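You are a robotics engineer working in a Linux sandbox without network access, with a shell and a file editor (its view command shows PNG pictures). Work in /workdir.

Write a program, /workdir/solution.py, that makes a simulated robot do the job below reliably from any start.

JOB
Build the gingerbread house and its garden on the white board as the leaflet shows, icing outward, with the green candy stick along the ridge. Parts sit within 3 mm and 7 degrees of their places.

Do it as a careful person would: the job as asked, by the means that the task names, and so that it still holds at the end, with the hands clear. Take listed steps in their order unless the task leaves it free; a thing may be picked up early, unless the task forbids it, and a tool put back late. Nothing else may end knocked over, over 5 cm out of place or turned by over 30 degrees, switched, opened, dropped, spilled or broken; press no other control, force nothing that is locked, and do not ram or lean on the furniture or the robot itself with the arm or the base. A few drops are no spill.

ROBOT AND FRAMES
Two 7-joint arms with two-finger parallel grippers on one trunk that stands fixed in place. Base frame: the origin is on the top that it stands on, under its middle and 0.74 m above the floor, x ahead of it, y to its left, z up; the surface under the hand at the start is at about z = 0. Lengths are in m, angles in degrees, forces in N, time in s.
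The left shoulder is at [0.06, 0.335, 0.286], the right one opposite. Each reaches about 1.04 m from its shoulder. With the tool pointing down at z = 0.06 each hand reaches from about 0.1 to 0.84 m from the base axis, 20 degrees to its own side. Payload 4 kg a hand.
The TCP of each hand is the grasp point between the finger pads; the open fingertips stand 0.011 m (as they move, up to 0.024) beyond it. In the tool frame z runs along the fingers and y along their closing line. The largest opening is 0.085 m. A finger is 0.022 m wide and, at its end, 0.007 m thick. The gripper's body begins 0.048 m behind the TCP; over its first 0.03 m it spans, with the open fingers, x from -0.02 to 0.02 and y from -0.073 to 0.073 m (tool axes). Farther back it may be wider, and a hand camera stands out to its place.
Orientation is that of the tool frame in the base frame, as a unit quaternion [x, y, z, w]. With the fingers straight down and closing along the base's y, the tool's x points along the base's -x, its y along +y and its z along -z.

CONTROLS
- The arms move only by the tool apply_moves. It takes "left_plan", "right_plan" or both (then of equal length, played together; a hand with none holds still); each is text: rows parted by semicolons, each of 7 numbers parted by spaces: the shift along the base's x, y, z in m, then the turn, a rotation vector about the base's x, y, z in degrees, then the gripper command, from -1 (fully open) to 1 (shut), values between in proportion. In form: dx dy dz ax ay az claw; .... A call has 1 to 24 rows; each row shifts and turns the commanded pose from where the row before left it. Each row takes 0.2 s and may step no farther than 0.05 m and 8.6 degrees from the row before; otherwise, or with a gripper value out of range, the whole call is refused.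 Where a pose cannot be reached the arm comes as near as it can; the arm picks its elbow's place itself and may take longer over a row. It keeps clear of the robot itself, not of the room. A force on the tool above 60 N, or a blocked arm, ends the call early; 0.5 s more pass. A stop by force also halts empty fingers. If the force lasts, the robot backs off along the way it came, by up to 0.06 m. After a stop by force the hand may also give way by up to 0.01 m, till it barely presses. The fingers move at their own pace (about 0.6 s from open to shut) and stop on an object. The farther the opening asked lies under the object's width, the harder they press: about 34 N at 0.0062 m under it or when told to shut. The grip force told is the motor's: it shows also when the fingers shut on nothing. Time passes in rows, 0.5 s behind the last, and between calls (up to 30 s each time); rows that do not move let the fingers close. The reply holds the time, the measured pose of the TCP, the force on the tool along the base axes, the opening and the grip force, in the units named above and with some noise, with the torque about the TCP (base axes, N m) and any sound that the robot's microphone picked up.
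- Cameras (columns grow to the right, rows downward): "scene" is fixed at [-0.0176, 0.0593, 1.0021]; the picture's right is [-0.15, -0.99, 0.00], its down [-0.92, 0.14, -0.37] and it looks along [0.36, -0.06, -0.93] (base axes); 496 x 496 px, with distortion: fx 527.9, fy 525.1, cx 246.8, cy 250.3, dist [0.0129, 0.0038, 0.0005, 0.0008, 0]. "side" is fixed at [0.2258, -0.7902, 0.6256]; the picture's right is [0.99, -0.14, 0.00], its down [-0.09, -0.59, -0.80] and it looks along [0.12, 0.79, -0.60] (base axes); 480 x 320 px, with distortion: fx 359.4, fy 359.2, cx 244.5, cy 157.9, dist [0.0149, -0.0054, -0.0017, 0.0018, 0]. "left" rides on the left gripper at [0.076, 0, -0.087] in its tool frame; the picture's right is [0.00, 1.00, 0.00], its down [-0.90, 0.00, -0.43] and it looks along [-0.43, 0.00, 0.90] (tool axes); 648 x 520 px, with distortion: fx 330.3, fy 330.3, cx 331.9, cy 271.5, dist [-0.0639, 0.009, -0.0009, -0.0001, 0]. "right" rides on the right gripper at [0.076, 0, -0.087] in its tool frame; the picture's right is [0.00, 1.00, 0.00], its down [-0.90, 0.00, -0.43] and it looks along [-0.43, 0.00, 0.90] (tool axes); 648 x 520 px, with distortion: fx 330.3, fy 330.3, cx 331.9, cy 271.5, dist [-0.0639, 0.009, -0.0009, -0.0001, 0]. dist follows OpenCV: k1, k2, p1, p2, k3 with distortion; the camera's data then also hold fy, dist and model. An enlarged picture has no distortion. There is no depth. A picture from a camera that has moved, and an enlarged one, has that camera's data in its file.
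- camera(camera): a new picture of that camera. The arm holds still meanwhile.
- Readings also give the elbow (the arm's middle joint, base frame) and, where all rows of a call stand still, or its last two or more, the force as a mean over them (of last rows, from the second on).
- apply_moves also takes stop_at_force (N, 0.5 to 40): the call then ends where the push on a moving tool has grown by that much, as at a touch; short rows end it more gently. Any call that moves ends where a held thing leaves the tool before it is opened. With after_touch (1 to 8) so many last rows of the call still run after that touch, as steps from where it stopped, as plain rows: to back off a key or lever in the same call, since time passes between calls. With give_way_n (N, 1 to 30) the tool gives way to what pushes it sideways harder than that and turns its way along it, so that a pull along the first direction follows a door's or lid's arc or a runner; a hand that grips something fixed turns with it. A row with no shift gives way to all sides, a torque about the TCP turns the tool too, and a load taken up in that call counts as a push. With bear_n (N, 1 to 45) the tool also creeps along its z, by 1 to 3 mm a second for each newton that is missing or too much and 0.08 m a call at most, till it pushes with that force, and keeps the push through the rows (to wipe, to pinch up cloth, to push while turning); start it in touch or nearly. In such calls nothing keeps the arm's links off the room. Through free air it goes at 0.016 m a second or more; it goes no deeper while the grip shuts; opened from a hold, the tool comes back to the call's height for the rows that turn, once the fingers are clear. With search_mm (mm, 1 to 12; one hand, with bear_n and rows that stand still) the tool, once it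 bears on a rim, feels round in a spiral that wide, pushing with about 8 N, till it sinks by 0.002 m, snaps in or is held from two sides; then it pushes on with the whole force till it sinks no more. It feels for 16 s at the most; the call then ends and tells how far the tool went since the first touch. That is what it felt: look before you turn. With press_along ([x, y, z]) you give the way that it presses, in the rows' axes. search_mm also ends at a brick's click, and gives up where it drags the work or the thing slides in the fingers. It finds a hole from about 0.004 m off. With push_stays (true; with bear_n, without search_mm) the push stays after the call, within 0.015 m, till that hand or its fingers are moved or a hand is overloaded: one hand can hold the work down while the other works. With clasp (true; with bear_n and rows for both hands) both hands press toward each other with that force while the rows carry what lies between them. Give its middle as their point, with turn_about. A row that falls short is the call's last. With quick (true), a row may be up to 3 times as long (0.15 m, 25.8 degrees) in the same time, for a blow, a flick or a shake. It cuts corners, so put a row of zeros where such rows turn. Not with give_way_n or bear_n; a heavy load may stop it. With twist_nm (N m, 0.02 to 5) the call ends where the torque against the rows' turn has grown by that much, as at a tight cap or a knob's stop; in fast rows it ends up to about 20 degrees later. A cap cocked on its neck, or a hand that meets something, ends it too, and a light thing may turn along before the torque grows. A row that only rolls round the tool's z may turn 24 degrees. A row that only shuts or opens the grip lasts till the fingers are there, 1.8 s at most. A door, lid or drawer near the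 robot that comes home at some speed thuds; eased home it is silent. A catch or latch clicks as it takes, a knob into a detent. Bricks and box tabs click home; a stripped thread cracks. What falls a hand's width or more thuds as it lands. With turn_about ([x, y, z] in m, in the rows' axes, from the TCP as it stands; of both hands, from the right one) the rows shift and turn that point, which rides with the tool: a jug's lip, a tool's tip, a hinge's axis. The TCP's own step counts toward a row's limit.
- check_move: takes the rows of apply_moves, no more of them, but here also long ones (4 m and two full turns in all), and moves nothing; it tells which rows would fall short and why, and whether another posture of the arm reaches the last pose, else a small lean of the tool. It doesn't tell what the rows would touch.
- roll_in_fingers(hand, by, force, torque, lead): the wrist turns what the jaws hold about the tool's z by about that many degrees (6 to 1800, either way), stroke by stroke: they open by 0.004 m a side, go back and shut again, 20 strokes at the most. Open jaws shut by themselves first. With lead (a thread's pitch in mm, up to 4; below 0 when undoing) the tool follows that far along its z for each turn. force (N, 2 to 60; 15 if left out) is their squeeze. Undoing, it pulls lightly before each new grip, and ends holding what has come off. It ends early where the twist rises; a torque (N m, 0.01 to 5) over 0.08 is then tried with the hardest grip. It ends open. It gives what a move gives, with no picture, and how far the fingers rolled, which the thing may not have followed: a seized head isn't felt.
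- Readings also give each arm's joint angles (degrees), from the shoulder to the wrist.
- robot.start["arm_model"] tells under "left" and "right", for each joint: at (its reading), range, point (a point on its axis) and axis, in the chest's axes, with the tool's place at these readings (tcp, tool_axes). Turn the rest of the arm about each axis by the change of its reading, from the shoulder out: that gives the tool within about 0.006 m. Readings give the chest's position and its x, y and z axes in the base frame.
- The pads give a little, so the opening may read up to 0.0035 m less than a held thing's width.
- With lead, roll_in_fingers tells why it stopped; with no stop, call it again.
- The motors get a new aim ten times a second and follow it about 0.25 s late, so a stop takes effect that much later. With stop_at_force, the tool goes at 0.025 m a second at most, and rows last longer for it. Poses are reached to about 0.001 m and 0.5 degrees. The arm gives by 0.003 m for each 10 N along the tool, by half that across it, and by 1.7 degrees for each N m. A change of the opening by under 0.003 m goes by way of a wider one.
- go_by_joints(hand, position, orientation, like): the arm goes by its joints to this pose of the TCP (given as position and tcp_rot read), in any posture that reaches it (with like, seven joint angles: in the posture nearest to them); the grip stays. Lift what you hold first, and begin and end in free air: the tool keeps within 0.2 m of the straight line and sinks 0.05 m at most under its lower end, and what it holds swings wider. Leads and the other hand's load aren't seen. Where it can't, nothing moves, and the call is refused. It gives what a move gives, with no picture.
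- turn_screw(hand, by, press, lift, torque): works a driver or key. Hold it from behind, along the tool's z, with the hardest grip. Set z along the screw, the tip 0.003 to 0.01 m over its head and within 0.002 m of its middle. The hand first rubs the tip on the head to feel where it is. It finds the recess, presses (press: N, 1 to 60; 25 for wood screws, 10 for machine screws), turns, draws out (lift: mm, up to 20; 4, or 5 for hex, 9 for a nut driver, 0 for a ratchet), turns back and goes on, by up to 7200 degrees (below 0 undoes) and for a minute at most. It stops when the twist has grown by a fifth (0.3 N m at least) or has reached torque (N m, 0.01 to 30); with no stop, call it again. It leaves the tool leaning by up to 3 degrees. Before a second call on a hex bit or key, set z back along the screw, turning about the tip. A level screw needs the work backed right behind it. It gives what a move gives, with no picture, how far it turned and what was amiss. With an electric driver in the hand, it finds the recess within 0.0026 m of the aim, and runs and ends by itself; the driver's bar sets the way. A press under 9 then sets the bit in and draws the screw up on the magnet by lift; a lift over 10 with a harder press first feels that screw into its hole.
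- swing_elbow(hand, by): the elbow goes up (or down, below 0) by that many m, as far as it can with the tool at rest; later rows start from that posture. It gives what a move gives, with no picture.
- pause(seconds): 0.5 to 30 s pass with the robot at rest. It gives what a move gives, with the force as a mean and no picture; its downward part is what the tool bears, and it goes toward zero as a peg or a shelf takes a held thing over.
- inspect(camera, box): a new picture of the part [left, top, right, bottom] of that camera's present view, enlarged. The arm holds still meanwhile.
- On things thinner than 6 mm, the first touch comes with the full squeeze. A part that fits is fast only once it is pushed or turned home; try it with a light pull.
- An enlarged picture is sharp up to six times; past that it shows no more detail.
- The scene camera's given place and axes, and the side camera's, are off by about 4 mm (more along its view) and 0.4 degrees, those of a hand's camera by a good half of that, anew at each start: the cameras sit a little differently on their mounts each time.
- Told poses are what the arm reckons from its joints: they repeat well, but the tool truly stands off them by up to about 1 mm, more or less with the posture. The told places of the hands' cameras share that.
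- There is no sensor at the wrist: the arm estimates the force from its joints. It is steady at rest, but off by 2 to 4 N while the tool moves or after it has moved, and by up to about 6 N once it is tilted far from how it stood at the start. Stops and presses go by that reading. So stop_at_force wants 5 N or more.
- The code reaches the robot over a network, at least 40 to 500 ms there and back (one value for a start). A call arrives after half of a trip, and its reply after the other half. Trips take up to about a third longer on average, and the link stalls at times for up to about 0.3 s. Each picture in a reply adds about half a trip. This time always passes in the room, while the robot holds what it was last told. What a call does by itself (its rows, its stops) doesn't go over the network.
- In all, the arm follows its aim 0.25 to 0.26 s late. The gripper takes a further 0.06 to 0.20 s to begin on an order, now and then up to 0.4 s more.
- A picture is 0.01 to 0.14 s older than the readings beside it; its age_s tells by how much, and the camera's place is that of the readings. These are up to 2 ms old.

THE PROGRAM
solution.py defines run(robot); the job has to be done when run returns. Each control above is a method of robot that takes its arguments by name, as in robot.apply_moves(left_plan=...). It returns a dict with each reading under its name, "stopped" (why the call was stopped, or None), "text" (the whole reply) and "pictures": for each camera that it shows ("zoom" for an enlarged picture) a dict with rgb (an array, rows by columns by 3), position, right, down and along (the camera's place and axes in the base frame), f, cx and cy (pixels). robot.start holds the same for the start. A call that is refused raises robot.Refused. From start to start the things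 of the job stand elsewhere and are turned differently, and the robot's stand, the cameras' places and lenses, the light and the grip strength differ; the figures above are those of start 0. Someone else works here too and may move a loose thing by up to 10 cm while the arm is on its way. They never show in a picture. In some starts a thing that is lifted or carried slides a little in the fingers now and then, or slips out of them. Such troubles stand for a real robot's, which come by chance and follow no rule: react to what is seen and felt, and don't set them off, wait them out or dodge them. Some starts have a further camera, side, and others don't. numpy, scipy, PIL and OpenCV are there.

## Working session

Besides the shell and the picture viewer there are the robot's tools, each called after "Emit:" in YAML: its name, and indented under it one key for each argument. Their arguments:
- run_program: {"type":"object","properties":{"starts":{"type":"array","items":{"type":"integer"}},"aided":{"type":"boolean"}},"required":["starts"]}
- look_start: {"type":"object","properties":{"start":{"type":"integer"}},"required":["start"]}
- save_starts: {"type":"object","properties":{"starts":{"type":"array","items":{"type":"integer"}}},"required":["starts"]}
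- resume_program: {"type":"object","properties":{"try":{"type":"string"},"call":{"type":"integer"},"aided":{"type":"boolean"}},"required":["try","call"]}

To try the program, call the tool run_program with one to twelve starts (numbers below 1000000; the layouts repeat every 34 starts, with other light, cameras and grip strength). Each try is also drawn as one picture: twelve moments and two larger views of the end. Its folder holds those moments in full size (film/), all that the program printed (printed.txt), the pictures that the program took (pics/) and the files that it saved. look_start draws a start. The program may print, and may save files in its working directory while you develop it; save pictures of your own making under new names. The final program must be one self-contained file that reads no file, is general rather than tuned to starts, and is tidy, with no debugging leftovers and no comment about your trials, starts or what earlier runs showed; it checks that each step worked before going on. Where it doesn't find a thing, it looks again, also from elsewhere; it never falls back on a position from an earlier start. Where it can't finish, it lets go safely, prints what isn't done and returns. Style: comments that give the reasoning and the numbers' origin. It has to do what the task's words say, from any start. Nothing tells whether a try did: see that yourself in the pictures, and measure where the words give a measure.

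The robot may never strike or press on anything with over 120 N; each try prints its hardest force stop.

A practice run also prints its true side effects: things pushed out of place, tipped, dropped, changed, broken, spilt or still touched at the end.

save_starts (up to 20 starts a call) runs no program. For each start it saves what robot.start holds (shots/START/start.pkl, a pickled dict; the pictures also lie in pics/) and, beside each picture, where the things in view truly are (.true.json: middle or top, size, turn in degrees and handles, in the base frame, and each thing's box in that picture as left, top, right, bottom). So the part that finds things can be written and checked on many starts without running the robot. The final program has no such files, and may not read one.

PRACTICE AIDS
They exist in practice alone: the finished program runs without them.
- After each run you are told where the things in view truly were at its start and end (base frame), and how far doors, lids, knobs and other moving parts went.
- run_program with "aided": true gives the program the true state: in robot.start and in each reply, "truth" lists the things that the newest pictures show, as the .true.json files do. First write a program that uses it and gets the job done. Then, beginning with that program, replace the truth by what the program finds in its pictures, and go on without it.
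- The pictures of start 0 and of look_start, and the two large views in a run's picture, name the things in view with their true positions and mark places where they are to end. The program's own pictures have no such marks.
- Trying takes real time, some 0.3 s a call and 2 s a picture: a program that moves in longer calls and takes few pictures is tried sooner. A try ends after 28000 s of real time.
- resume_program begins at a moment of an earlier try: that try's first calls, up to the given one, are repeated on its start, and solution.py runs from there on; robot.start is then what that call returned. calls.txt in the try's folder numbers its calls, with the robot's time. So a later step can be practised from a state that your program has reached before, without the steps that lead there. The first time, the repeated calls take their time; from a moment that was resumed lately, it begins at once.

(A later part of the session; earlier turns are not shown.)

```bash
cd /workdir; cat src/c_kin.py src/e_room.py src/f_search.py src/g_kit.py
```

```text
# ---------------------------------------------------------------- the arms' kinematics

class Chain:
    """One arm, from robot.start["arm_model"]. Every method works on a whole batch."""

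    def __init__(self, model, chest):
        self.limits = np.array(model["range"], float)
        points = apply(chest, 1000 * np.array(model["point"]))
        axes = unit(np.array(model["axis"]) @ chest[:3, :3].T)
        tool = chest @ pose(Rotation.from_matrix(np.array(model["tool_axes"]).T).as_matrix(),
                            1000 * np.array(model["tcp"]))
        # Turn each joint back to zero, where the arm points straight up.
        for j, angle in enumerate(model["at"]):
            back = shift(*points[j]) @ turn(*(-angle * axes[j])) @ shift(*-points[j])
            points[j + 1:], axes[j + 1:] = apply(back, points[j + 1:]), axes[j + 1:] @ back[:3, :3].T
            tool = back @ tool
        self.points, self.axes, self.tool = points, axes, tool
        self.signs = np.sign(axes[:, 1] + axes[:, 2])
        self.shoulder = points[1]
        self.upper, self.fore = points[3, 2] - points[1, 2], points[5, 2] - points[3, 2]
        self.hand = tool[2, 3] - points[5, 2]

    def forward(self, q):
        """Tool poses, and each joint's point and axis, for the postures q."""
        q = np.radians(np.atleast_2d(q))
        R, t = np.tile(np.eye(3), (len(q), 1, 1)), np.zeros((len(q), 3))
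        points, axes = np.empty((len(q), 7, 3)), np.empty((len(q), 7, 3))
        for j in range(7):
            points[:, j], axes[:, j] = R @ self.points[j] + t, R @ self.axes[j]
            R = R @ turns_about(self.axes[j], q[:, j])
            t = points[:, j] - R @ self.points[j]
        T = np.tile(np.eye(4), (len(q), 1, 1))
        T[:, :3, :3], T[:, :3, 3] = R @ self.tool[:3, :3], R @ self.tool[:3, 3] + t
        return T, points, axes

    def refine(self, q, goals, rounds=4):
        """The postures nearest to q that reach the goals, and whether they do."""
        q = np.array(q, float)
        for k in range(rounds + 1):
            T, points, axes = self.forward(q)
            spin = np.cross(T[:, :3, :3], goals[:, :3, :3], axis=1).sum(2) / 2
            error = np.c_[(goals[:, :3, 3] - T[:, :3, 3]) / self.hand, spin]
            if k < rounds:
                J = np.concatenate([np.cross(axes, T[:, None, :3, 3] - points) / self.hand, axes], 2)
                gain = np.linalg.solve(J.transpose(0, 2, 1) @ J + 1e-3 * np.eye(6), error[..., None])
                q += np.degrees(J @ gain)[..., 0]
        return q, np.abs(error).max(1) < 0.005

    def slack(self, q):
        """Degrees left to the nearest joint limit."""
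        return np.minimum(q - self.limits[:, 0], self.limits[:, 1] - q).min(-1)

    def postures(self, goals, swivels=(0, 25, -25, 50, -50, 75, -75)):
        """All postures that roughly reach the goals, with the number of the goal that each belongs to.

        The closed form for a ball-jointed shoulder and wrist gives them for each swivel of the elbow
        (0 is straight up); refine then takes care of the real arm's small offsets.
        """
        index = np.repeat(np.arange(len(goals)), len(swivels))
        swivel = np.radians(np.tile(swivels, len(goals)))[:, None]
        line = goals[index, :3, 3] - self.hand * goals[index, :3, 2] - self.shoulder
        reach, along = np.linalg.norm(line, axis=1, keepdims=True), unit(line)
        up = unit(vec(0, 0, 1) - along * along[:, 2:])
        out = up * np.cos(swivel) + np.cross(along, up) * np.sin(swivel)
        cos = np.clip((self.upper ** 2 + reach ** 2 - self.fore ** 2) / (2 * self.upper * reach), -1, 1)
        upper = along * cos + out * np.sqrt(1 - cos ** 2)
        hinge = np.cross(out, along)
        bend = np.arccos(np.clip((unit(line - self.upper * upper) * upper).sum(1), -1, 1))
        shoulder = np.stack([np.cross(hinge, upper), hinge, upper], 2)
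        forearm = shoulder @ turns_about(vec(0, 1, 0), bend)
        wrist = forearm.transpose(0, 2, 1) @ goals[index, :3, :3] @ self.tool[:3, :3].T

        def zyz(R, side):
            return np.c_[np.arctan2(side * R[:, 1, 2], side * R[:, 0, 2]),
                         side * np.arccos(np.clip(R[:, 2, 2], -1, 1)),
                         np.arctan2(side * R[:, 2, 1], -side * R[:, 2, 0])]

        sides = list(itertools.product((1, -1), repeat=2))
        q = np.degrees(np.vstack([np.c_[zyz(shoulder, a), bend, zyz(wrist, b)] for a, b in sides])) * self.signs
        index = np.tile(index, len(sides))
        keep = (self.slack(q) > 2) & np.tile(cos[:, 0] < 0.995, len(sides))
        return q[keep], index[keep]
# ---------------------------------------------------------------- the room, and keeping clear of it

class Solids:
    """Boxes, each given as pose, half sizes and a radius by which it is grown on all sides."""

    def __init__(self, boxes):
        self.T, self.half, self.radius = (np.array(column, float) for column in zip(*boxes))

    def gaps(self, frames, fixed, cap=30.0):
        """The least distance to the fixed solids, for each set of poses that these solids may take."""
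        frames = frames.reshape(-1, 4, 4)
        own = np.arange(len(frames)) % len(self.T)
        bounds = (np.linalg.norm(self.half, axis=1) + self.radius)[own] + cap
        # Only pairs count in which the ball around one box comes near the other box.
        centres = np.linalg.inv(fixed.T)[:, :3].astype(np.float32) @ frames[:, :, 3].T.astype(np.float32)
        outside = np.maximum(np.abs(centres) - fixed.half[..., None].astype(np.float32), 0)
        j, i = np.nonzero(np.sqrt((outside * outside).sum(1)) < fixed.radius[:, None] + bounds)
        R, t = fixed.T[j, :3, :3].transpose(0, 2, 1) @ frames[i, :3, :3], centres[j, :, i]
        a, b = fixed.half[j], self.half[own[i]]

        # Two boxes are at least as far apart as their shadows on any axis. The best axis is a face's
        # normal, the cross of two edges, or the line between the nearest corners.
        near = t
        for _ in range(3):
            inner = np.clip(((np.clip(near, -a, a) - t)[:, None] @ R)[:, 0], -b, b)
            near = t + (R @ inner[..., None])[..., 0]
        mine, theirs = R.transpose(0, 2, 1), np.broadcast_to(np.eye(3), R.shape)
        crosses = np.cross(theirs[:, :, None], mine[:, None]).reshape(-1, 9, 3)
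        axes = unit(np.concatenate([theirs, mine, crosses, (near - np.clip(near, -a, a))[:, None]], 1) + 1e-9)
        between = np.abs(axes @ t[..., None]) - np.abs(axes) @ a[..., None] - np.abs(axes @ R) @ b[..., None]
        least = np.full(len(frames) // len(self.T), cap)
        np.minimum.at(least, i // len(self.T), between.max((1, 2)) - fixed.radius[j] - self.radius[own[i]])
        return least

    def crossed(self, starts, ends):
        """Whether each of these straight lines passes through one of the solids."""
        a, b = (np.einsum("nji,nmj->nmi", self.T[:, :3, :3], p - self.T[:, None, :3, 3]) for p in (starts, ends))
        half = (self.half + self.radius[:, None])[:, None]
        parts = (np.stack([-half, half]) - a) / (b - a + 1e-9)
        return (parts.min(0).max(2).clip(0) < parts.max(0).min(2).clip(None, 1)).any(0)


def span(low, high, radius=0.0, T=np.eye(4)):
    return T @ shift(*np.add(low, high) / 2), np.subtract(high, low) / 2, radius


def gripper_boxes(width):
    """The gripper in its tool frame, as measured in pictures; the margins grow towards the wrist."""
    inner, tip = width / 2, finger_tip(width)
    boxes = [span((-20, -38, -80), (20, 38, -47), 2),        # palm
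             span((-20, -25, -125), (20, 25, -100), 22),     # body
             span((-60, -20, -122), (-30, 20, -78), 4),      # plug
             span((57, -22, -120), (99, 22, -75), 5),        # camera
             span((-20, -25, -165), (60, 25, -140), 25),     # wrist flange
             span((0, 0, -310), (0, 0, -170), 56)]           # wrist
    for side in (np.eye(4), turn(z=180)):
        boxes += [span((-11, inner, tip - 37.5), (11, inner + 7, tip - 3), 0, side),
                  span((-8.5, inner, tip - 3), (8.5, inner + 7, tip), 0, side),
                  span((-7.5, inner + 6.5, tip - 45), (7.5, inner + 13, tip - 6.5), 0.3, side),
                  span((-7.5, inner + 6.5, tip - 56), (7.5, inner + 31, tip - 39), 1, side),
                  span((-7.5, 30, -90), (7.5, 66, np.interp(width, (0, 85), (-55, -78))), 2, side)]
        for frame, length, half in finger_links(width):
            boxes.append(span((-half, -6, -6), (half, 6, length + 6), 1, side @ frame))
    return boxes


def gripper_shape(width):
    """A gripper as the other hand's camera sees it; it only hides things."""
    shape = Shape()
    for T, half, radius in gripper_boxes(width):
        shape.block(-half - radius, half + radius, "dark", T)
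    return shape.finish()


class Thing:
    """A shape whose pose is given on its base: a rack, the board, a hand, or none for the table."""

    def __init__(self, kind, local, base=None, seat=None):
        self.kind, self.shape, self.local, self.base = kind, SHAPES[kind], local, base
        self.seat, self.done, self.lost = seat, False, False
        self.slid = False  # it has moved in the fingers, and has to be measured anew

    @property
    def T(self):
        return self.local if self.base is None else self.base.T @ self.local

    def put(self, T, base=None):
        self.local, self.base = T if base is None else inv(base.T) @ T, base

    def lose(self):
        """Its pose now only tells where it was last."""
        self.put(self.T)
        self.seat, self.done, self.lost, self.slid = None, False, True, False

    def boxes(self, T=None):
        # Only the scene camera measures the leaflet, so it gets a wide margin.
        T = self.T if T is None else T
        return [(T @ frame, half, 12 * (self.kind == "leaflet")) for frame, half in self.shape.boxes]


TABLE = span((-2000, -2000, -100), (2000, 2000, 0))
# The camera post between the arms: its foot, its bracket, and its pole that leans back by 8 degrees.
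POST = [span((-20, -20, 0), (20, 20, 15), 40), span((-70, -27, 0), (73, 27, 105), 3),
        span((0, 0, 110), (0, 0, 750), 28, shift(-15) @ turn(y=-8))]
# ---------------------------------------------------------------- finding things without knowing where they are

class Search:
    """Sorts a picture's pixels by colour, and tries poses of a thing against that."""

    def __init__(self, view, hiding):
        """hiding: spheres (centre, radius) that stand for the robot; nothing is known of what they cover."""
        self.view = view
        logs = np.log(cv2.GaussianBlur(view.rgb, (0, 0), 0.7) + 8)
        cloth = (logs[..., 1] - logs[..., 0] > 0.05) & (logs[..., 1] - logs[..., 2] > 0.07)
        # Colours count relative to the green table, which takes exposure and colour cast out.
        logs -= np.median(logs[cloth], 0) if cloth.sum() > 500 else np.log(vec(*COLOURS["table"][0]) + 8)
        red, yellow, light = logs[..., 0] - logs[..., 1], logs[..., 1] - logs[..., 2], logs.mean(2)
        classes = {"table": (red < 0.08) & (np.abs(yellow) < 0.12),
                   "white": (red > 0.07) & (red < 0.3) & (yellow < 0.03) & (light > 0.2),
                   "brown": (red > 0.27) & (yellow > 0.06) & (yellow < 0.6),
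                   "ginger": (red > 0.46) & (yellow > 0.06) & (yellow < 0.6),
                   "yellow": (red < 0.5) & (red > 0.12) & (yellow > 0.6)}
        # Print, icing and slots leave gaps in a thing's colour; close those of up to 20 mm.
        gap = cv2.getStructuringElement(cv2.MORPH_ELLIPSE, (int(10 * view.f / view.T[2, 3]) * 2 + 1,) * 2)
        for name in ("white", "brown", "ginger"):
            closed = cv2.morphologyEx(classes[name].astype(np.uint8), cv2.MORPH_CLOSE, gap) > 0
            classes[name] = closed & ~classes["table"]
        classes["white or brown"] = classes["white"] | classes["brown"]
        known = np.ones(light.shape, np.uint8)
        known[[0, -1]] = known[:, [0, -1]] = 0
        for centre, radius in hiding:
            seen = apply(inv(view.T), centre)
            if seen[2] > radius:
                cv2.circle(known, view.pixels(seen).astype(int), int(view.f * radius / seen[2]), 0, -1)
        self.maps = {name: (2 * mask.astype(np.float32) - 1) * known for name, mask in classes.items()}

    def cover(self, things):
        """These things are found, so no other can be where they show."""
        shown = render(self.view, [(t.shape, inv(self.view.T) @ t.T) for t in things])[1] >= 0
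        for values in self.maps.values():
            values[shown] = -1

    def at(self, name, points):
        """1 where the points have this colour, -1 where they have another, 0 where they aren't seen."""
        pixels = np.clip(np.round(self.view.project(points)), 0, self.view.size - 1).astype(int)
        return self.maps[name][pixels[..., 1], pixels[..., 0]]

    def scores(self, probes, places):
        """How well each place (x, y, yaw) fits the probes: sets of points with a colour and a weight."""
        c, s = np.cos(np.radians(places[:, 2:])), np.sin(np.radians(places[:, 2:]))
        total = 0
        for (x, y, z), name, weight in ((points.T, name, weight) for points, name, weight in probes):
            points = np.stack([places[:, :1] + c * x - s * y, places[:, 1:2] + s * x + c * y, z + 0 * c], -1)
            # Points outside the thing can only count against it; else a half hidden thing slides into view.
            total = total + weight * self.at(name, points).clip(-(weight > 0), 1).mean(1)
        return total

    def best(self, probes, pitch, count, allowed=None):
        """The best few places on the table, each well apart from the better ones or turned from them."""
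        points, name, _ = probes[0]
        spots = grid(np.arange(-200, 1100, pitch), np.arange(-900, 900, pitch), [0])
        spots = spots[self.at(name, spots + (0, 0, points[:, 2].mean())) >= 0]
        places = (spots[:, None] + grid([0], [0], np.arange(0, 360, 10))).reshape(-1, 3)
        places = places if allowed is None else places[allowed(places)]
        if not len(places):
            return []
        scores = np.concatenate([self.scores(probes, p) for p in np.array_split(places, len(places) // 3000 + 1)])
        found = []
        while len(found) < count and len(places):
            place = places[scores.argmax()]
            far = ((np.linalg.norm(places[:, :2] - place[:2], axis=1) > 3 * pitch)
                   | (np.cos(np.radians(places[:, 2] - place[2])) < 0.7))
            places, scores = places[far], scores[far]
            for size in (0.4, 0.15):
                tries = place + size * grid(*[range(-2, 3)] * 3) * (pitch, pitch, 10)
                values = self.scores(probes, tries)
                place = tries[values >= values.max() - 0.01].mean(0)
            found.append((values.max(), place))
        return found

    def blobs(self, name):
        """Middles and areas (pixels) of the patches of a colour, the largest first."""
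        _, _, stats, middles = cv2.connectedComponentsWithStats((self.maps[name] > 0).astype(np.uint8))
        return sorted(zip(middles[1:], stats[1:, cv2.CC_STAT_AREA]), key=lambda blob: -blob[1])


def grid(*values):
    return np.array(list(itertools.product(*values)), float)


def rectangle_probes(half_x, half_y, T, table_z):
    """Points all over a rectangle, and points just outside it at table_z."""
    inner = grid(np.linspace(5 - half_x, half_x - 5, 7), np.linspace(5 - half_y, half_y - 5, 7), [0])
    ring = grid(np.linspace(-1, 1, 9), np.linspace(-1, 1, 9), [0])
    ring = ring[np.abs(ring).max(1) == 1] * (half_x + 12, half_y + 12, 0) + (0, 0, table_z)
    return apply(T, inner), apply(T, ring)


def probes_for(thing, parts):
    """What a thing looks like to the search, with the parts that stand on it."""
    if thing.kind == "leaflet":
        inner, ring = rectangle_probes(210, 148.5, turn(x=60) @ shift(y=148.5), 0)
        return [(inner, "white", 1.0), (ring, "white", -0.7)]
    top = shift(z=REST_HEIGHT[thing.kind])
    inner, ring = rectangle_probes(*thing.shape.corners.max(0)[:2], top, -10)
    colour = "brown" if thing.kind != "board" else "white or brown" if parts else "white"
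    probes = [(inner, colour, 1.0), (ring, colour, -0.7)]
    plates = [apply(top @ p.local, p.shape.middle + 0.8 * (p.shape.corners[::7] - p.shape.middle))
              for p in parts if p.kind in ("wall", "door gable", "window gable", "roof", "door", "fence")]
    return probes + [(np.concatenate(plates), "ginger", 0.6)] if plates else probes
# ---------------------------------------------------------------- where the parts go, and how they can be held

class Seat:
    """A place for a part on a base (None: the table): its poses there (more than one if it is symmetric),
    for how many mm it is guided on its way in, that way, and how far over its place it is let go."""

    def __init__(self, name, kind, poses, depth, way=(0, 0, -1), drop=0.0, base="board"):
        self.name, self.kind, self.poses, self.depth = name, kind, poses, depth
        self.way, self.drop, self.base = vec(*way), drop, base


def spun(T, count):
    return [T @ turn(z=360 * k / count) for k in range(count)]


HOUSE = shift(-25, 25)  # the middle of the house on the board
HOLE_DEPTH = 15
HOVER = 22  # a part is lined up this far before the point where its seat begins to guide it


def roof_seat(name, yaw):
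    # The lugs are centred 54 mm down the slope, and the holes 36.7 mm over the roof's lower edge.
    slope = HOUSE @ turn(z=yaw) @ SLOPE
    lying = pose(vec((0, 0, -1), (1, 0, 0), (0, -1, 0)), (54 + 36.7, 0, PLATE))
    return Seat(name, "roof", [slope @ lying], 10, -slope[:3, 2])


# The stick lies in the groove between the roofs' upper edges, where there is no room for the fingers.
RIDGE = [HOUSE @ flat(0, 0, yaw, 111.5) @ turn(y=-90) @ shift(z=-65) for yaw in (90, -90)]

# The leaflet's steps in their order, in the board's frame; the front of the house looks along -y.
STEPS = [
    [Seat("left wall", "wall", [flat(-65, 25, -90)], 10), Seat("right wall", "wall", [flat(15, 25, 90)], 10)],
    [Seat("window gable", "window gable", [flat(-25, 70, 180)], 59),
     Seat("door gable", "door gable", [flat(-25, -20, 0)], 59)],
    [Seat("door", "door", [flat(-25, -30, 0)], 10)],
    [Seat("tabbed tree half", "tabbed tree", spun(shift(86, 35), 2), 10)],
    [Seat("pointed tree half", "pointed tree", spun(flat(86, 35, 90), 2), 62)],
    [roof_seat("left roof", 180), roof_seat("right roof", 0)],
    [Seat("candy stick", "stick", RIDGE, 2, drop=4.5)],
    [Seat("left fence", "fence", spun(shift(-79, -82), 2), 10),
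     Seat("right fence", "fence", spun(shift(29, -82), 2), 10)],
    [Seat("left cane", "cane", [flat(-55, -58, 180, -HOLE_DEPTH)], HOLE_DEPTH),
     Seat("right cane", "cane", [flat(5, -58, 0, -HOLE_DEPTH)], HOLE_DEPTH),
     Seat("lollipop", "lollipop", spun(shift(95, -60, -HOLE_DEPTH), 12), HOLE_DEPTH)],
]

ROUND = ("stick", "lollipop")  # their turn about their own axis means nothing
# How the candy lies on a level surface; the lollipop rests on its head and the end of its stick.
LYING = {"stick": [shift(65, 0, 5.5) @ turn(y=-90)], "lollipop": [shift(40, 0, 2.5) @ turn(y=-81)],
         "cane": [shift(50, 0, 4) @ turn(y=-90) @ turn(z=roll) for roll in (90, -90)]}


def rack_seat(rack, kind, T):
    return Seat(f"its place in the {rack}", kind, [T], 18 if kind in LYING else 11, base=rack)


def openings_for(kind):
    """The slots and holes in which a part of this kind can stand."""
    corners, seats = SHAPES[kind].corners, []
    bottom = corners[:, 2].min()
    foot = np.abs(corners[corners[:, 2] < bottom + 5, 0]).max()
    for base in SLOTS:
        if kind in LYING:
            depth = HOLE_DEPTH if base == "board" else 18
            seats += [Seat(f"a hole of the {base}", kind, spun(shift(x, y, -depth), 8), depth, base=base)
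                      for x, y, radius in HOLES[base] if 0 < radius - foot < 1]
        else:
            seats += [Seat(f"a slot of the {base}", kind, spun(flat(x, y, yaw, 0 if bottom < -5 else -11), 2), 11, base=base)
                      for x, y, yaw, half in SLOTS[base] if half > foot]
    return seats


class Grasp:
    """The tool's pose in a part's frame, the part's width there, and how much less it is liked than the best."""

    def __init__(self, T, width, cost):
        self.T, self.width, self.cost = T, width, cost

    def opening(self, picking):
        return min(self.width + (11 if picking else 6), 85)


def grasps(middle, closing, angle, width, cost, beyond=10):
    """Fingers closing along the part's x or y, leaning by angle from its z, with their tips this far
    beyond middle. The camera can be on either side."""
    lean = turn(y=angle) if closing == "y" else turn(x=angle) @ turn(z=90)
    T = shift(*middle) @ lean @ DOWN @ shift(z=beyond - finger_tip(width))
    return [Grasp(T @ turn(z=yaw), width, cost) for yaw in (0, 180)]


def fan(middle, closing, angles, width, cost=0.0, beyond=10):
    """Upright is best: the arm reaches that most easily, and the pads then square the part's weight."""
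    return [g for a in angles for g in grasps(middle, closing, a, width, cost + abs(a) / 50, beyond)]


def kit_grasps():
    leans, thick = (0, 15, -15, 30, -30, 45, -45, 60, -60), 2 * PLATE
    gables = fan((0, 0, 85), "y", leans, thick)
    for side in (1, -1):
        gables += fan((15 * side, 0, 72), "y", (30 * side, 45 * side, 60 * side), thick, 0.2)
    # The second roof can only be held where it overhangs a gable, with the lower finger clear of the first roof.
    roofs = fan((0, 0, 76), "y", leans, thick)
    for x, z, angle in ((67, 30, 25), (67, 32, 30), (64, 45, 35), (61, 45, 40), (58, 50, 50), (58, 50, 60), (56, 55, 75)):
        for side in (1, -1):
            roofs += grasps((side * x, 0, z), "y", side * angle, thick, 0.4 + angle / 50 + (x - 58) / 8, 0)
    # No finger fits between the door and its gable, so the door goes in held by its two side edges.
    doors = fan((0, 0, 33), "y", leans, thick) + fan((0, 0, 22), "x", (0, -15, -30, -45), 32, 0.5, 4)
    for angle, z in itertools.product((12, 20, 30, 45), (14, 20)):
        # The pads' nearest corners end 2.2 mm before the gable.
        doors += grasps((0, 4.5 - 11 * np.cos(np.radians(angle)), z), "x", angle, 32, abs(angle - 20) / 50 + z / 100, 0)
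    # The fingers must not reach the roofs beside the stick: their lowest corner is 5 mm under its axis.
    sticks = []
    for angle in (35, 45, 55, 70, 90):
        c, s = np.cos(np.radians(angle)), np.sin(np.radians(angle))
        sticks += grasps((0, 0, 78), "y", angle, 11, abs(angle - 50) / 40, (5 - 11 * c) / s)
    # The pads square a lollipop's stick, while its head can pivot between them. They stay 1 mm from the head,
    # and 1.5 mm over the table that it lies on.
    lollipops = []
    for angle, twist in itertools.product((30, 45, 60, 75, 90, 105, 120, 135), (0, 35, -35)):
        lollipops += [Grasp(shift(z=67) @ turn(x=twist) @ g.T, 26, 1.5 + abs(twist) / 70)
                      for g in grasps((0, 0, 0), "y", angle, 26, 0, 5)]
    for angle, z, beyond in ((45, 31, 1), (52, 35, 2), (60, 38, 3), (68, 40, 4.5), (80, 41, 6), (120, 35, 6), (150, 20, 6)):
        lollipops += grasps((0, 0, z), "y", angle, 5, abs(angle - 60) / 30, beyond)
    # The roof leaves no room for a finger behind a cane, so it goes in held across its hook.
    canes = fan((10, 0, 70), "y", leans, 8)
    for beyond, cost in ((15, 0.3), (8, 0.6)):
        canes += fan((11, 0, 64), "x", (15, -15, 30, -30, 45, -45), 30.4, cost, beyond)
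    for side in (1, -1):
        canes += grasps((11, -6 * side, 64), "x", 4 * side, 30.4, 1.0, 10)
        # These leave 1.2 mm between the fingers and a table that the cane lies on.
        canes += [g for angle, beyond in ((45, -4.8), (60, -1.7), (90, 2.8))
                  for g in grasps((11, 0, 63), "x", angle * side, 30.4, 1.8, beyond)]
    return {
        # Off its middle, a wall leaves room for the knuckles beside the peak of the gable behind it.
        "wall": [g for x in (0, 26, -26) for g in fan((x, 0, 49), "y", leans, thick, abs(x) / 80)],
        "door gable": gables, "window gable": gables, "roof": roofs, "door": doors,
        "stick": sticks, "lollipop": lollipops,
        # Off its middle, a fence leaves room for the fingers' links beside the roof.
        "fence": ([g for x, z in ((0, 22), (14, 26), (-14, 26)) for g in fan((x, 0, z), "y", leans, thick, abs(x) / 40)]
                  + fan((0, 0, 22), "x", (0, 20, -20, 35, -35), 56, 1.0, 8)),
        "tabbed tree": fan((0, 0, 48), "y", leans, thick),
        # The fingers come down onto the other half, which is 62 mm high.
        "pointed tree": (fan((0, 0, 64), "y", (0,), thick, 0, 0) + fan((0, 0, 65.5), "y", (15, -15), thick, 0.2, 0)
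                         + fan((0, 0, 67.5), "y", (30, -30), thick, 0.4, 0)),
        "cane": canes,
    }


GRASPS = kit_grasps()
```

```bash
cd /workdir; cat src/h_plan.py; cat hooks.py dev.py lg.py
```

```text
# ---------------------------------------------------------------- planning

HAND_CAMERA = shift(75.7, 0, -86.7) @ turn(z=90) @ turn(x=-25.5)  # its told place in the tool frame
HANDS_APART = 12
BACK = 60  # the fingers come in, and leave, straight along their own axis over this distance


class Arm:
    """What is known of one arm: its model, its last readings and what it holds."""

    def __init__(self, name, start):
        chest = pose(np.array(start["chest axes"]).T, 1000 * np.array(start["chest position"]))
        self.name, self.chain, self.load = name, Chain(start["arm_model"][name], chest), None
        self.mount_error, self.bias, self.pictures = np.eye(4), np.zeros(3), 0
        self.claw, self.held_width = -1.0, 0.0
        self.read(start)
        x, y, z = self.chain.shoulder
        self.column = [span((x, y, 0), (x, y, z), 50), span((x, y, z), (x, y, z), 68)]
        # Parked, the hand hangs on the far side of its shoulder, above everything on the table.
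        out = flat(x, y, 100 * np.sign(y)) @ shift(280, 0, 450)
        postures, _ = self.chain.postures(np.array([out @ turn(z=a) @ DOWN for a in range(0, 360, 10)]), (0,))
        self.parked = postures[np.abs(postures[:, [0, 2, 4, 6]]).sum(1).argmin()]

    def read(self, reply):
        def value(key):
            return np.array(reply[f"{self.name}_{key}"], float)
        self.T = pose(Rotation.from_quat(value("tcp_rot")).as_matrix(), 1000 * value("position") + self.bias)
        self.q, self.width, self.force = value("joint angles"), 1000 * float(value("gripper_width")), value("ft_force")
        self.grip = float(value("grasp_force"))

    def follow(self, camera):
        """The told TCP and the told camera can disagree by 2 mm. All is measured by the camera, so that counts."""
        tool, self.pictures = camera @ inv(HAND_CAMERA), self.pictures + 1
        self.bias += (tool - self.T)[:3, 3] / min(self.pictures, 4)
        self.T = tool

    def body(self, q, width, load=None):
        """The solids of the gripper, its load and the two long links, and their poses in each posture."""
        T, points, axes = self.chain.forward(q)
        hand = gripper_boxes(width) + (load.boxes(load.local) if load else [])
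        links = [span((0, -20, -self.chain.upper + 170), (0, 20, 0), 60), span((0, -12, 0), (0, 12, self.chain.fore), 55)]
        solids = Solids(hand + links)
        elbows = np.tile(np.eye(4), (len(T), 2, 1, 1))
        along = unit(np.diff(points[:, [1, 3, 5]], axis=1))
        hinge = np.broadcast_to(axes[:, 3:4], along.shape)
        elbows[..., :3, :] = np.stack([np.cross(hinge, along), hinge, along, np.broadcast_to(points[:, 3:4], along.shape)], 3)
        return solids, np.concatenate([T[:, None] @ solids.T[:-2], elbows @ solids.T[-2:]], 1)

    def boxes(self, q, margin=20):
        """The arm as the other one has to see it; the robot itself keeps some 20 mm between the two."""
        solids, frames = self.body(q, self.width, self.load)
        return list(zip(frames[0], solids.half, solids.radius + margin))

    def spheres(self):
        """Balls along the arm, to tell where it hides the table from a camera."""
        points = self.chain.forward(self.q)[1][0]
        joints = [points[1] * (1, 1, 0), points[1], points[3], points[5], apply(self.T, vec(0, 0, -40))]
        return [(centre, 62) for a, b in zip(joints, joints[1:]) for centre in np.linspace(a, b, 14)]

    def gaps(self, q, fixed, width, load=None):
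        solids, frames = self.body(q, width, load)
        return solids.gaps(frames, fixed)

    def easiest(self, tools, count):
        """Up to count postures for each of the tool poses, with the number of the pose that each reaches."""
        q, index = self.chain.postures(tools)
        order = np.lexsort((self.strain(q), index))
        order = order[np.arange(len(order)) - np.searchsorted(index[order], index[order]) < count]
        q, fine = self.chain.refine(q[order], tools[index[order]])
        fine &= self.chain.slack(q) > 5
        return q[fine], index[order][fine]

    def strain(self, q):
        """A cost for postures near a joint's limit, with the wrist straight or behind the post, or the elbow low."""
        _, points, _ = self.chain.forward(q)
        hinge = unit(np.cross(points[:, 3] - points[:, 1], points[:, 5] - points[:, 1]))
        twisted = (np.abs(q[:, [0, 2, 4]]).max(1) - 110).clip(0) / 30 + (60 - points[:, 5, 0]).clip(0) / 100
        return ((20 - self.chain.slack(q)).clip(0) ** 2 / 100 + (25 - np.abs(q[:, 5])).clip(0) / 12
                + hinge[:, 2] ** 2 + twisted)


def travel(a, b):
    """A cost for going from posture a to posture b."""
    return (np.abs(a - b) * (1, 1, 1, 1, 1, 1, 0.5)).max(-1) / 250


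class Stop:
    """One arm at one pose T of a part, with its postures before and after. There it takes the part,
    leaves it at a seat (in the pose place on the seat's base), or offers it to the other arm."""

    def __init__(self, task, arm, grasp, T, cost, before, after, seat=None, place=None):
        self.task, self.arm, self.grasp, self.T, self.seat, self.place = task, arm, grasp, T, seat, place
        self.cost, self.before, self.after = cost, before, after


def joined(picks, plans):
    """Puts each pick before the best of the plans that begin with the same arm and grasp.

    A plan is a cost and a list of stops. The result is sorted, the cheapest first.
    """
    groups, found = {}, []
    for cost, stops in plans:
        groups.setdefault((stops[0].arm, stops[0].grasp), []).append((cost, stops[0].before, stops))
    groups = {key: [np.array(column) for column in list(zip(*group))[:2]] + [group] for key, group in groups.items()}
    for pick in picks:
        if (pick.arm, pick.grasp) in groups:
            costs, befores, group = groups[pick.arm, pick.grasp]
            costs = costs + travel(pick.after, befores) + pick.cost + pick.grasp.cost + travel(pick.arm.q, pick.before)
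            found.append((costs.min(), [pick] + group[costs.argmin()][2]))
    return sorted(found, key=lambda plan: plan[0])


class Room:
    """The two arms, the things on the table and the parts of the kit."""

    def __init__(self, start):
        self.arms = [Arm(name, start) for name in HANDS]
        self.things, self.parts = {}, []
        # What the hands' cameras see of the robot behind the things.
        self.backdrop = Shape().tube([(-15, 0), (-110, 680)], 25, "room")
        for arm in self.arms:
            self.backdrop.tube([(0, 0), (0, 330)], 48, "room", shift(*arm.chain.shoulder[:2]))
        self.backdrop.finish()
        self.setbacks = []  # tool poses at which an arm has failed; they are liked less from then on

    def other(self, arm):
        return self.arms[arm is self.arms[0]]

    def on(self, base):
        return [part for part in self.parts if part.base is base]

    def known(self):
        return list(self.things.values()) + [part for part in self.parts if not part.lost]

    def furniture(self, *without):
        things = [t for t in self.known() if t not in without and t.base not in self.arms]
        return [TABLE] + POST + self.arms[0].column + self.arms[1].column + [b for t in things for b in t.boxes()]

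    def frame(self, seat):
        return self.things[seat.base].T if seat.base else np.eye(4)

    def way_out(self, seat):
        """The straight step that frees a part from this seat, or from wherever it lies."""
        return -(seat.depth + HOVER) * self.frame(seat)[:3, :3] @ seat.way if seat else vec(0, 0, HOVER + 5)

    def stops(self, task, part, poses, choices, seat):
        """All ways to take a part from these poses, or to leave it there, with one of these grasps."""
        fixed, found = Solids(self.furniture(part)), []
        outs = [shift(*d) for d in np.linspace(0, self.way_out(seat), 4)]
        backs = [shift(z=-d) for d in (0, 6, 15, 30, BACK)]
        pairs = list(itertools.product(choices, poses))
        tools = np.array([T @ grasp.T for grasp, T in pairs])
        gaps = np.empty(len(pairs))
        for width in {grasp.width for grasp in choices}:
            these = np.flatnonzero([grasp.width == width for grasp, _ in pairs])
            opening = pairs[these[0]][0].opening(task == "take")
            # The open fingers end where the shut ones will, and come back as they shut.
            sweeps = ((width, outs @ tools[these, None]), (opening, tools[these, None] @ backs))
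            each = [(Solids(gripper_boxes(w)), T.reshape(-1, 1, 4, 4)) for w, T in sweeps]
            gaps[these] = np.hstack([s.gaps(T @ s.T, fixed, 6.0).reshape(len(these), -1) for s, T in each]).min(1)
        free = np.flatnonzero(gaps > 0.5)
        for arm in self.arms if len(free) else ():
            q, index = arm.easiest(tools[free], 3)
            index = free[index]
            (out, fine_out), (back, fine_back) = (arm.chain.refine(q, T, 5) for T in
                                                  (outs[-1] @ tools[index], tools[index] @ backs[-1]))
            ends = (back, q, out)
            costs = np.max([arm.strain(e) for e in ends], 0) + (4 - gaps[index]).clip(0) ** 2 / 8
            fine = fine_out & fine_back & (np.min([arm.chain.slack(e) for e in ends], 0) > 5) & (costs < 5)
            # The gripper was tried above; here it is the links' turn, and the other arm's.
            others = Solids(self.other(arm).boxes(self.other(arm).parked))
            for e in ends:
                if fine.any():
                    solids, frames = arm.body(e[fine], 20)
                    links = Solids(list(zip(solids.T, solids.half, solids.radius))[-2:])
                    fine[fine] = np.minimum(links.gaps(frames[:, -2:], fixed), solids.gaps(frames, others)) > 0
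            for T in (T for who, T in self.setbacks if who is arm):
                costs += 2 * (np.abs((tools[index] - T)[:, :3] * (100, 100, 100, 1)).max((1, 2)) < 15)
            before, after = (back, out) if task == "take" else (out, back)
            found += [Stop(task, arm, *pairs[index[k]], costs[k], before[k], after[k], seat) for k in np.flatnonzero(fine)]
        return found

    def picks(self, part, T, choices, seat):
        poses = [T]
        if part.kind in ROUND:
            poses = spun(T, 12) if abs(T[2, 2]) > 0.7 else [level(T) @ turn(z=roll) for roll in (0, 20, -20)]
        return self.stops("take", part, poses, choices, seat)

    def placings(self, part, seat, poses, choices):
        """Plans that consist of leaving the held part at the seat."""
        over = self.frame(seat) @ shift(*-seat.drop * seat.way)
        stops = self.stops("leave", part, [over @ T for T in poses], choices, seat)
        for stop in stops:
            stop.place = inv(over) @ stop.T
        return [(stop.cost, [stop]) for stop in stops]

    def free_spots(self, part):
        """A spot of the table before each arm that is well clear of everything."""
        spots = np.array([shift(x, y, 0) for x, y, _ in grid(range(150, 520, 40), range(-520, 521, 40), [0])])
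        room = Solids([span((0, 0, 0), (0, 0, 100))]).gaps(spots @ shift(z=50), Solids(self.furniture(part)[1:]), 150.0)
        return [spots[np.argmax(room - np.linalg.norm(spots[:, :2, 3] - (300, y), axis=1) / 4)] for y in (200, -200)]

    def spare_seats(self, part):
        """Where a part can wait to be taken anew: in a free opening or, if it is candy, on the table."""
        seats = openings_for(part.kind)
        for spot in self.free_spots(part) if part.kind in LYING else ():
            poses = [T @ lying for T in spun(spot, 8) for lying in LYING[part.kind]]
            seats.append(Seat("the table", part.kind, poses, 0, drop=2, base=None))
        own = Solids(part.boxes(np.eye(4)))
        for seat in seats:
            others = Solids(self.furniture(part, self.things.get(seat.base))[1:])
            seat.poses = [T for T in seat.poses if own.gaps(self.frame(seat) @ T @ own.T, others)[0] > 8]
        return [seat for seat in seats if seat.poses]

    def regrasps(self, part, plans, choices):
        """Plans that leave the held part at a spare seat, from where one of the given plans takes it on."""
        found, needed = [], list({stops[0].grasp: None for _, stops in plans})
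        for seat in self.spare_seats(part) if plans else ():
            for T in seat.poses[:1] if part.kind in ROUND and seat.base else seat.poses:
                for rest, stops in joined(self.picks(part, self.frame(seat) @ T, needed, seat), plans)[:1]:
                    poses = seat.poses if part.kind in ROUND and seat.base else [T]
                    rest += 3 if seat.base == "board" else 1
                    found += [(cost + rest, first + stops) for cost, first in self.placings(part, seat, poses, choices)]
        return found

    def handovers(self, part, giver, grasp, plans):
        """Plans in which the other hand takes the part out of this one, in free air before the robot."""
        taker, found = self.other(giver), []
        plans = [plan for plan in plans if plan[1][0].arm is taker]
        best = {}
        for cost, stops in plans:
            best[stops[0].grasp] = min(best.get(stops[0].grasp, np.inf), cost + stops[0].grasp.cost)
        giving = Solids([(grasp.T @ T, half, radius) for T, half, radius in gripper_boxes(grasp.opening(False))])
        fixed = Solids(self.furniture(part))
        for second in sorted(best, key=best.get):
            taking = Solids(gripper_boxes(second.opening(True)))
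            ways = np.array([second.T @ shift(z=-d) for d in (0, 20, BACK)])
            if taking.gaps(ways[:, None] @ taking.T, giving).min() < HANDS_APART:
                continue
            # Each wrist is on its own arm's side; the pair can still turn about the line between the two.
            across = unit(second.T[:3, 2] - grasp.T[:3, 2]) * np.sign(giver.chain.shoulder[1])
            ahead = unit(np.cross(across, vec(0.3, 0.5, 0.8)))
            pair = inv(pose(np.c_[ahead, across, np.cross(ahead, across)], part.shape.middle))
            poses = np.array([flat(x, 0, yaw, 320) @ turn(y=pitch) @ pair
                              for x, yaw, pitch in grid((300, 400), (0, 30, -30), range(0, 360, 30))])
            (gives, i), (takes, j) = giver.easiest(poses @ grasp.T, 1), taker.easiest(poses @ second.T, 1)
            both, i, j = np.intersect1d(i, j, return_indices=True)
            gives, takes, poses = gives[i], takes[j], poses[both]
            backs, fine = taker.chain.refine(takes, poses @ ways[-1], 5)
            costs = giver.strain(gives) + np.maximum(taker.strain(takes), taker.strain(backs)) + 1
            for k in np.argsort(costs)[:6]:
                solids, frames = giver.body(gives[k], grasp.width)
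                obstacles = Solids(self.furniture(part) + list(zip(frames[0], solids.half, solids.radius)))
                if (fine[k] and solids.gaps(frames, fixed)[0] > 25
                        and taker.gaps(np.array([takes[k], backs[k]]), obstacles, second.width).min() > HANDS_APART):
< truncated lines 256-328 >
...           options.append((cost + self.choose(parts[1:], two_seats[1])[0], two_seats, parts))
            except Failed:
                pass
            parts[0].local, parts[0].base = before
        if options:
            _, two_seats, parts = min(options, key=lambda option: option[0])
            pairs[:2] = (two_seats[0], parts[:1]), (two_seats[1], parts)
        return pairs

    def route(self, arm, start, goal, width, load, boxes):
        """Postures to pass, in straight lines of the joints, on a way from start to goal between the boxes."""
        fixed, ends = Solids(boxes), np.array([start, goal])
        tools = arm.chain.forward(ends)[0]
        end_gaps = arm.gaps(ends, fixed, width, load)

        def free(a, b):
            q = np.linspace(a, b, int(np.abs(a - b).max() / 1.5) + 3)
            # 20 mm of room on the way; less close to an end that has less itself.
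            distances = np.linalg.norm(arm.chain.forward(q)[0][:, None, :3, 3] - tools[:, :3, 3], axis=2)
            needed = np.minimum((end_gaps - 1 + 0.1 * distances).min(1), 20)
            return (arm.gaps(q, fixed, width, load) >= needed).all()

        lifts = [shift(z=z) @ shift(*(-back * T[:3, 2])) @ T for T in tools
                 for z, back in ((50, 0), (110, 0), (180, 0), (0, 60), (80, 60))]
        q, good = arm.chain.refine(np.repeat(ends, 5, 0), np.array(lifts), 8)
        nodes, random = np.vstack([ends, q[good & (arm.chain.slack(q) > 3)]]), np.random.default_rng(0)
        blocked, passed = set(), set()
        for spread in (0, 20, 40, 60, 90):
            if spread:
                more = ends[0] + random.random((60, 1)) * (ends[1] - ends[0]) + random.normal(0, spread, (60, 7)) * 0.6
                more = more[(arm.chain.slack(more) > 5) & (arm.chain.forward(more)[0][:, 2, 3] < 550)]
                nodes = np.vstack([nodes, more[arm.gaps(more, fixed, width, load) > 20]]) if len(more) else nodes
            lengths = np.abs(nodes[:, None] - nodes).max(2) + np.linalg.norm(nodes[:, None] - nodes, axis=2) + 10
            for edge in blocked:
                lengths[edge] = lengths[edge[::-1]] = 0
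            for _ in range(150):
                before = dijkstra(lengths, indices=1, return_predecessors=True)[1]
                if before[0] < 0:
                    break
                path = [0]
                while path[-1] != 1:
                    path.append(before[path[-1]])
                for edge in zip(path, path[1:]):
                    if edge not in passed and not free(*nodes[list(edge)]):
                        blocked.add(edge)
                        lengths[edge] = lengths[edge[::-1]] = 0
                        break
                    passed.add(edge)
                else:
                    return nodes[path]
        raise Failed(f"no free way for the {arm.name} arm")

    def viewpoints(self, arm, points, distance, tilts, liking=None, without=()):
        """Postures from which the hand's camera sees the points past its fingers, with their costs, the best first.

        liking rates the directions of sight from 0 to 1.
        """
        target, other = points.mean(0), self.other(arm)
        back = shift(*-(HAND_CAMERA[:3, 3] + distance * unit(vec(-0.25, 0, 1))))
        tools = np.array([flat(*target[:2], yaw, target[2]) @ turn(y=tilt) @ DOWN @ back
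                          for yaw in range(0, 360, 20) for tilt in tilts])
        eyes, posture = (tools @ HAND_CAMERA)[:, :3, 3], other.q if other.load else other.parked
        # The lines of sight end a little short, so that a thing doesn't hide its own points.
        starts, ends = np.repeat(eyes, len(points), 0), np.tile(points, (len(eyes), 1))
        hidden = Solids(self.furniture(*without) + other.boxes(posture, 0)).crossed(starts, ends + 12 * unit(starts - ends))
        merits = (1 - hidden.reshape(len(eyes), -1).mean(1)) * (liking(unit(target - eyes)) if liking else 1)
        q, index = arm.easiest(tools, 2)
        if not len(q):
            return []
        fine = arm.gaps(q, Solids(self.furniture() + other.boxes(posture)), 60, arm.load) > 25
        costs = arm.strain(q) + travel(arm.q, q) + 6 * (1 - merits[index])
        return [(costs[k], q[k]) for k in np.argsort(costs) if fine[k]]

    def showings(self, arm, camera):
        """Postures in which a fixed camera sees the arm's load and the back of one finger, the best first."""
        eye, tools, other = camera.T[:3, 3], [], self.other(arm)
        for point in grid((250, 350, 450), range(-200, 301, 100), (330, 420)):
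            x, y, z = unit(eye - point)
            yaw, rise = np.degrees((np.arctan2(y, x), np.arcsin(z)))
            tools += [flat(*point[:2], yaw + swing - 90, point[2]) @ turn(x=rise - 28) @ turn(y=lean) @ DOWN @ turn(z=flip)
                      for swing, lean, flip in grid((0, 25, -25), (0, 25, -25), (0, 180))]
        points = np.vstack([apply(arm.load.local, arm.load.shape.corners[::9]), (0, 0, finger_tip(arm.width))])
        tools = np.array([T for T in tools if camera.inside(camera.project(apply(T, points)), 20).all()])
        q, index = arm.easiest(tools, 1)
        fine = arm.gaps(q, Solids(self.furniture() + other.boxes(other.parked)), arm.width, arm.load) > 25
        q, index = q[fine], index[fine]
        solids, frames = arm.body(q, arm.width)
        costs = arm.strain(q) + travel(arm.q, q)
        for k, T in enumerate(tools[index]):
            body = Solids([box for box in zip(frames[k], solids.half, solids.radius) if box[2] > 1])
            costs[k] += 8 * body.crossed(np.tile(eye, (len(points), 1)), apply(T, points)).mean()
        return q[np.argsort(costs)]


def level(T):
    """The same lying round part, rolled about its axis so that its x points upward."""
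    y = unit(np.cross(T[:3, 2], (0, 0, 1)))
    return pose(np.c_[np.cross(y, T[:3, 2]), y, T[:3, 2]], T[:3, 3])


# ---- development hooks
RESUME, LIMIT, MAXFAIL, AFTER = None, 1500, 7, None
import pickle as _pk, os as _os, time as _time, sys as _sys, types as _types
np.set_printoptions(precision=2, suppress=True, linewidth=200)
_os.makedirs("fits", exist_ok=True); _os.makedirs("state", exist_ok=True)
_fit, _call, _install, _print, _N, _clock = Hands.fit, Hands.call, Job.install, print, [0, 0, 0], [0.0]
class _Abort(BaseException): pass
def print(*a):
    with open("out.txt", "a") as f: _print("%4d %5.0f f%d" % (_N[1], _clock[0], _N[0]), *[str(x).replace("np.float64", "") for x in a], file=f)
    if str(a[0]).startswith(("!!", "not done", "the house", "stopped")): _print("%d" % _N[1], *a)
    if str(a[0]).startswith("!!"):
        _N[2] += 1
        if _N[2] > MAXFAIL: raise _Abort
_m = _types.ModuleType("sol"); _sys.modules["sol"] = _m
for _c in (Room, Arm, Thing, Shape, View, Chain, Seat):
    _c.__module__ = "sol"; setattr(_m, _c.__name__, _c)
_named = {**{("shape", k): v for k, v in SHAPES.items()}, **{("seat", s.name): s for g in STEPS for s in g}}
_ids = {id(v): k for k, v in _named.items()}
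def _dump(obj, path):
    p = _pk.Pickler(open(path, "wb")); p.persistent_id = lambda o: _ids.get(id(o)); p.dump(obj)
def _load(path):
    p = _pk.Unpickler(open(path, "rb")); p.persistent_load = _named.get; return p.load()
View.__getstate__ = lambda v: {**v.__dict__, "rgb": v.rgb.astype(np.uint8)}
View.__setstate__ = lambda v, d: v.__dict__.update(d, rgb=d["rgb"].astype(np.float32))
def _overlay(fit, k, scale=1.5):
    e = fit.edges[k]; im = cv2.resize(e.view.rgb[:, :, ::-1].astype(np.uint8), None, fx=scale, fy=scale, interpolation=cv2.INTER_CUBIC)
    for p, ww, d in zip(e.pixels, fit.matches[k][1], e.distinct):
        c = ((0, 255, 0) if ww > 0.12 else (0, 0, 255)) if d else ((255, 255, 0) if ww > 0.12 else (255, 0, 255))
        cv2.circle(im, tuple(np.round(((p + .5) * scale - .5) * 16).astype(int)), int(8 * scale), c, -1, cv2.LINE_AA, 4)
    return cv2.copyMakeBorder(im, 0, max(780 - im.shape[0], 0), 0, 0, 0)[:780]
def _fit2(self, views, loose, widths, *a, **k):
    keep = views[0].arm is not None or views[0].f > 700
    if keep:
        _N[0] += 1
        _dump((self.room, views, loose, widths, a, k), "fits/%03d.pkl" % _N[0])
    fit = _fit(self, views, loose, widths, *a, **k)
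    if keep:
        cv2.imwrite("fits/%03d.jpg" % _N[0], np.hstack([_overlay(fit, j) for j in range(len(views))]))
    return fit
def _call2(self, control, **a):
    robot = self.robot
    class Spy:
        def __getattr__(_, name):
            def f(**k):
                _N[1] += 1
                r = getattr(robot, name)(**k); _clock[0] = r.get("clock", _clock[0])
                with open("log.txt", "a") as o: o.write("%d %s %s\n -> %s\n" % (_N[1], name, str(k)[:300], r.get("text")))
                if name == "go_by_joints" or "sound" in r.get("text", ""): print("   *", name, [l for l in r["text"].splitlines() if "sound" in l])
                return r
            return f
    if _clock[0] > LIMIT: raise _Abort
    self.robot = Spy()
    try: return _call(self, control, **a)
    finally: self.robot = robot
def _save(self):
    _dump((self.room, self.scene, self.scene_shift, _N[:2]), "state/%03d.pkl" % _N[1])
def _install2(self, *a):
    _save(self); return _install(self, *a)
_look_over = Survey.look_over
def _look_over2(self):
    _save(self); return _look_over(self)
Hands.fit, Hands.call, Job.install, Survey.look_over = _fit2, _call2, _install2, _look_over2
_run = run
def run(robot):
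    t0 = _time.time()
    if RESUME:
        def init(self, robot):
            self.robot = robot; self.room, self.scene, self.scene_shift, _N[:2] = _load(RESUME)
        Job.__init__, Job.survey = init, AFTER or (lambda self: None)
    try:
        _run(robot)
    except _Abort:
        _print("ABORT")
    except Exception:
        import traceback
        print(traceback.format_exc()); _print("CRASH", traceback.format_exc()[-300:])
    print("real", round(_time.time() - t0), "cpu", round(_time.process_time()))
import glob,pickle,time,json,sys
for _f in sorted(glob.glob('/workdir/src/*.py')): exec(compile(open(_f).read(),_f,'exec'))
np.set_printoptions(precision=2,suppress=True,linewidth=200)
def overlay(fit,k=0,scale=2,flip=False):
    e=fit.edges[k]; im=cv2.resize(e.view.rgb[:,:,::-1].astype(np.uint8),None,fx=scale,fy=scale,interpolation=cv2.INTER_CUBIC)
    m,w=fit.matches[k]
    for p,ww,d in zip(e.pixels,w,e.distinct):
        c=((0,255,0) if ww>0.12 else (0,0,255)) if d else ((255,255,0) if ww>0.12 else (255,0,255))
        cv2.circle(im,tuple(np.round(((p+.5)*scale-.5)*16).astype(int)),int(8*scale),c,-1,cv2.LINE_AA,4)
    return np.ascontiguousarray(im[::-1,::-1]) if flip else im
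def tool(st,h): return pose(Rotation.from_quat(st[h+'_tcp_rot']).as_matrix(),1000*np.array(st[h+'_position']))
from mont import mont
def start(s): return pickle.load(open(f'/workdir/shots/{s}/start.pkl','rb'))
def truth_list(s):
    out={}
    for f in glob.glob(f'/workdir/shots/{s}/pics/*.true.json'):
        for t in json.load(open(f))['things']: out[(t['name'],tuple(t['centre']))]=t
    return list(out.values())
def truth(things):
    """poses of board, racks, lollipop"""
    by={}
    for t in things: by.setdefault(t['name'],[]).append(t)
    c=lambda t:1000*np.array(t['centre'])
    R={}
    if 'slotted house board' in by: t=by['slotted house board'][0]; R['board']=flat(*c(t)[:2],t['yaw'],20)
    for n,off in (('gingerbread door gable',(0,23)),('gingerbread window gable',(0,-23))):
        if n in by: t=by[n][0]; R['large rack']=flat(*c(t)[:2],t['yaw'],22)@shift(*off)
    for n,off in (('gingerbread door piece',(30,115)),('pointed tree half',(30,-69)),('tabbed tree half',(30,-23))):
        if n in by: t=by[n][0]; R['small rack']=flat(*c(t)[:2],t['yaw'],22)@shift(*off)
    if 'lollipop' in by: R['lolli']=by['lollipop'][0]
    return R
def lolli_pose(t):
    c=1000*np.array(t['centre'])
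    if t['tilt']<30 or t['tilt']>150: return shift(*c)@turn(x=180)@shift(z=-40)
    a=np.radians(t['yaw']-90); z=vec(np.cos(a)*.988,np.sin(a)*.988,.156)
    return level(pose(np.c_[z,z,z],c-40*z))
def true_room(s):
    S=start(s); R=truth(truth_list(s)); room=Room(S)
    for k in ('board','large rack','small rack'): room.things[k]=Thing(k,R[k])
    room.things['leaflet']=Thing('leaflet',pickle.load(open('/workdir/leaflets.pkl','rb'))[s])
    for k,pl in RACK_PLACES.items(): room.parts+=[Thing(n,T,room.things[k],rack_seat(k,n,T)) for n,T in pl]
    if 'lolli' in R: room.parts.append(Thing('lollipop',lolli_pose(R['lolli'])))
    for a in room.arms: a.q=a.parked.copy(); a.T=a.chain.forward(a.q)[0][0]
    return room
def sub(p,*pairs):
    p='/workdir/src/'+p; s=open(p).read()
    for a,b in pairs:
        assert s.count(a)==1,(p,s.count(a),a); s=s.replace(a,b)
    open(p,'w').write(s)
import types as _types
_m=_types.ModuleType('sol'); sys.modules['sol']=_m
for _c in (Room,Arm,Thing,Shape,View,Chain,Seat): setattr(_m,_c.__name__,_c)
def load_fit(run,n):
    room,views,loose,widths,k=pickle.load(open(glob.glob(f'/workdir/runs/{run:03d}_*/fits/{n:03d}.pkl')[0],'rb'))
    for v in views: v.rgb=v.rgb.astype(np.float32)
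    H=Job.__new__(Job); H.room=room
    return H,views,loose,widths,k
def load_room(run,s,n):
    room,views,loose,widths,k=pickle.load(open(f'/workdir/runs/{run:03d}_start{s}/fits/{n:03d}.pkl','rb'))
    for v in views: v.rgb=v.rgb.astype(np.float32)
    for t in list(room.things.values())+room.parts: t.shape=SHAPES[t.kind]
    H=Job.__new__(Job); H.room=room
    return H,views,loose,widths,k
SEATS={s.name:s for g in STEPS for s in g}

_named = {**{("shape", k): v for k, v in SHAPES.items()}, **{("seat", s.name): s for g in STEPS for s in g}}
def _load(path):
    p = pickle.Unpickler(open(path, "rb")); p.persistent_load = _named.get; return p.load()
View.__setstate__ = lambda v, d: v.__dict__.update(d, rgb=d["rgb"].astype(np.float32))
def rundir(run,s=None): return glob.glob(f'/workdir/runs/{run:03d}_start{"*" if s is None else s}')[0]
def lf(run,s,n):
    room,views,loose,widths,*rest=_load(f'{rundir(run,s)}/fits/{n:03d}.pkl')
    if not hasattr(room,'backdrop'): room.backdrop=Room(start(s%34)).backdrop
    for t in list(room.things.values())+room.parts: t.shape=SHAPES[t.kind]
    H=Job.__new__(Job); H.room=room
    return H,views,loose,widths,rest
def ls(run,s,n):
    H=Job.__new__(Job); H.room,H.scene,H.scene_shift,_=_load(f'{rundir(run,s)}/state/{n:03d}.pkl'); return H
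import sys,re,glob
def calls(run,s):
    t=open(f'/workdir/runs/{run:03d}_start{s}/log.txt').read()
    out={}
    for m in re.finditer(r'^(\d+) (\w+) (\{.*?)\n -> (.*?)(?=^\d+ \w+ \{|\Z)',t,re.S|re.M):
        out[int(m[1])]=(m[2],m[3],m[4])
    return out
if __name__=='__main__':
    c=calls(int(sys.argv[1]),int(sys.argv[2])); pat=sys.argv[3]
    for a in sys.argv[4:]:
        lo,_,hi=a.partition('-')
        for n in range(int(lo),int(hi or lo)+1):
            k,args,text=c[n]
            print(n,k,' | '.join(l.replace('left_','l ').replace('right_','r ') for l in text.splitlines() if re.search(pat,l) or not re.match(r'(left|right|chest|clock)',l)))
```

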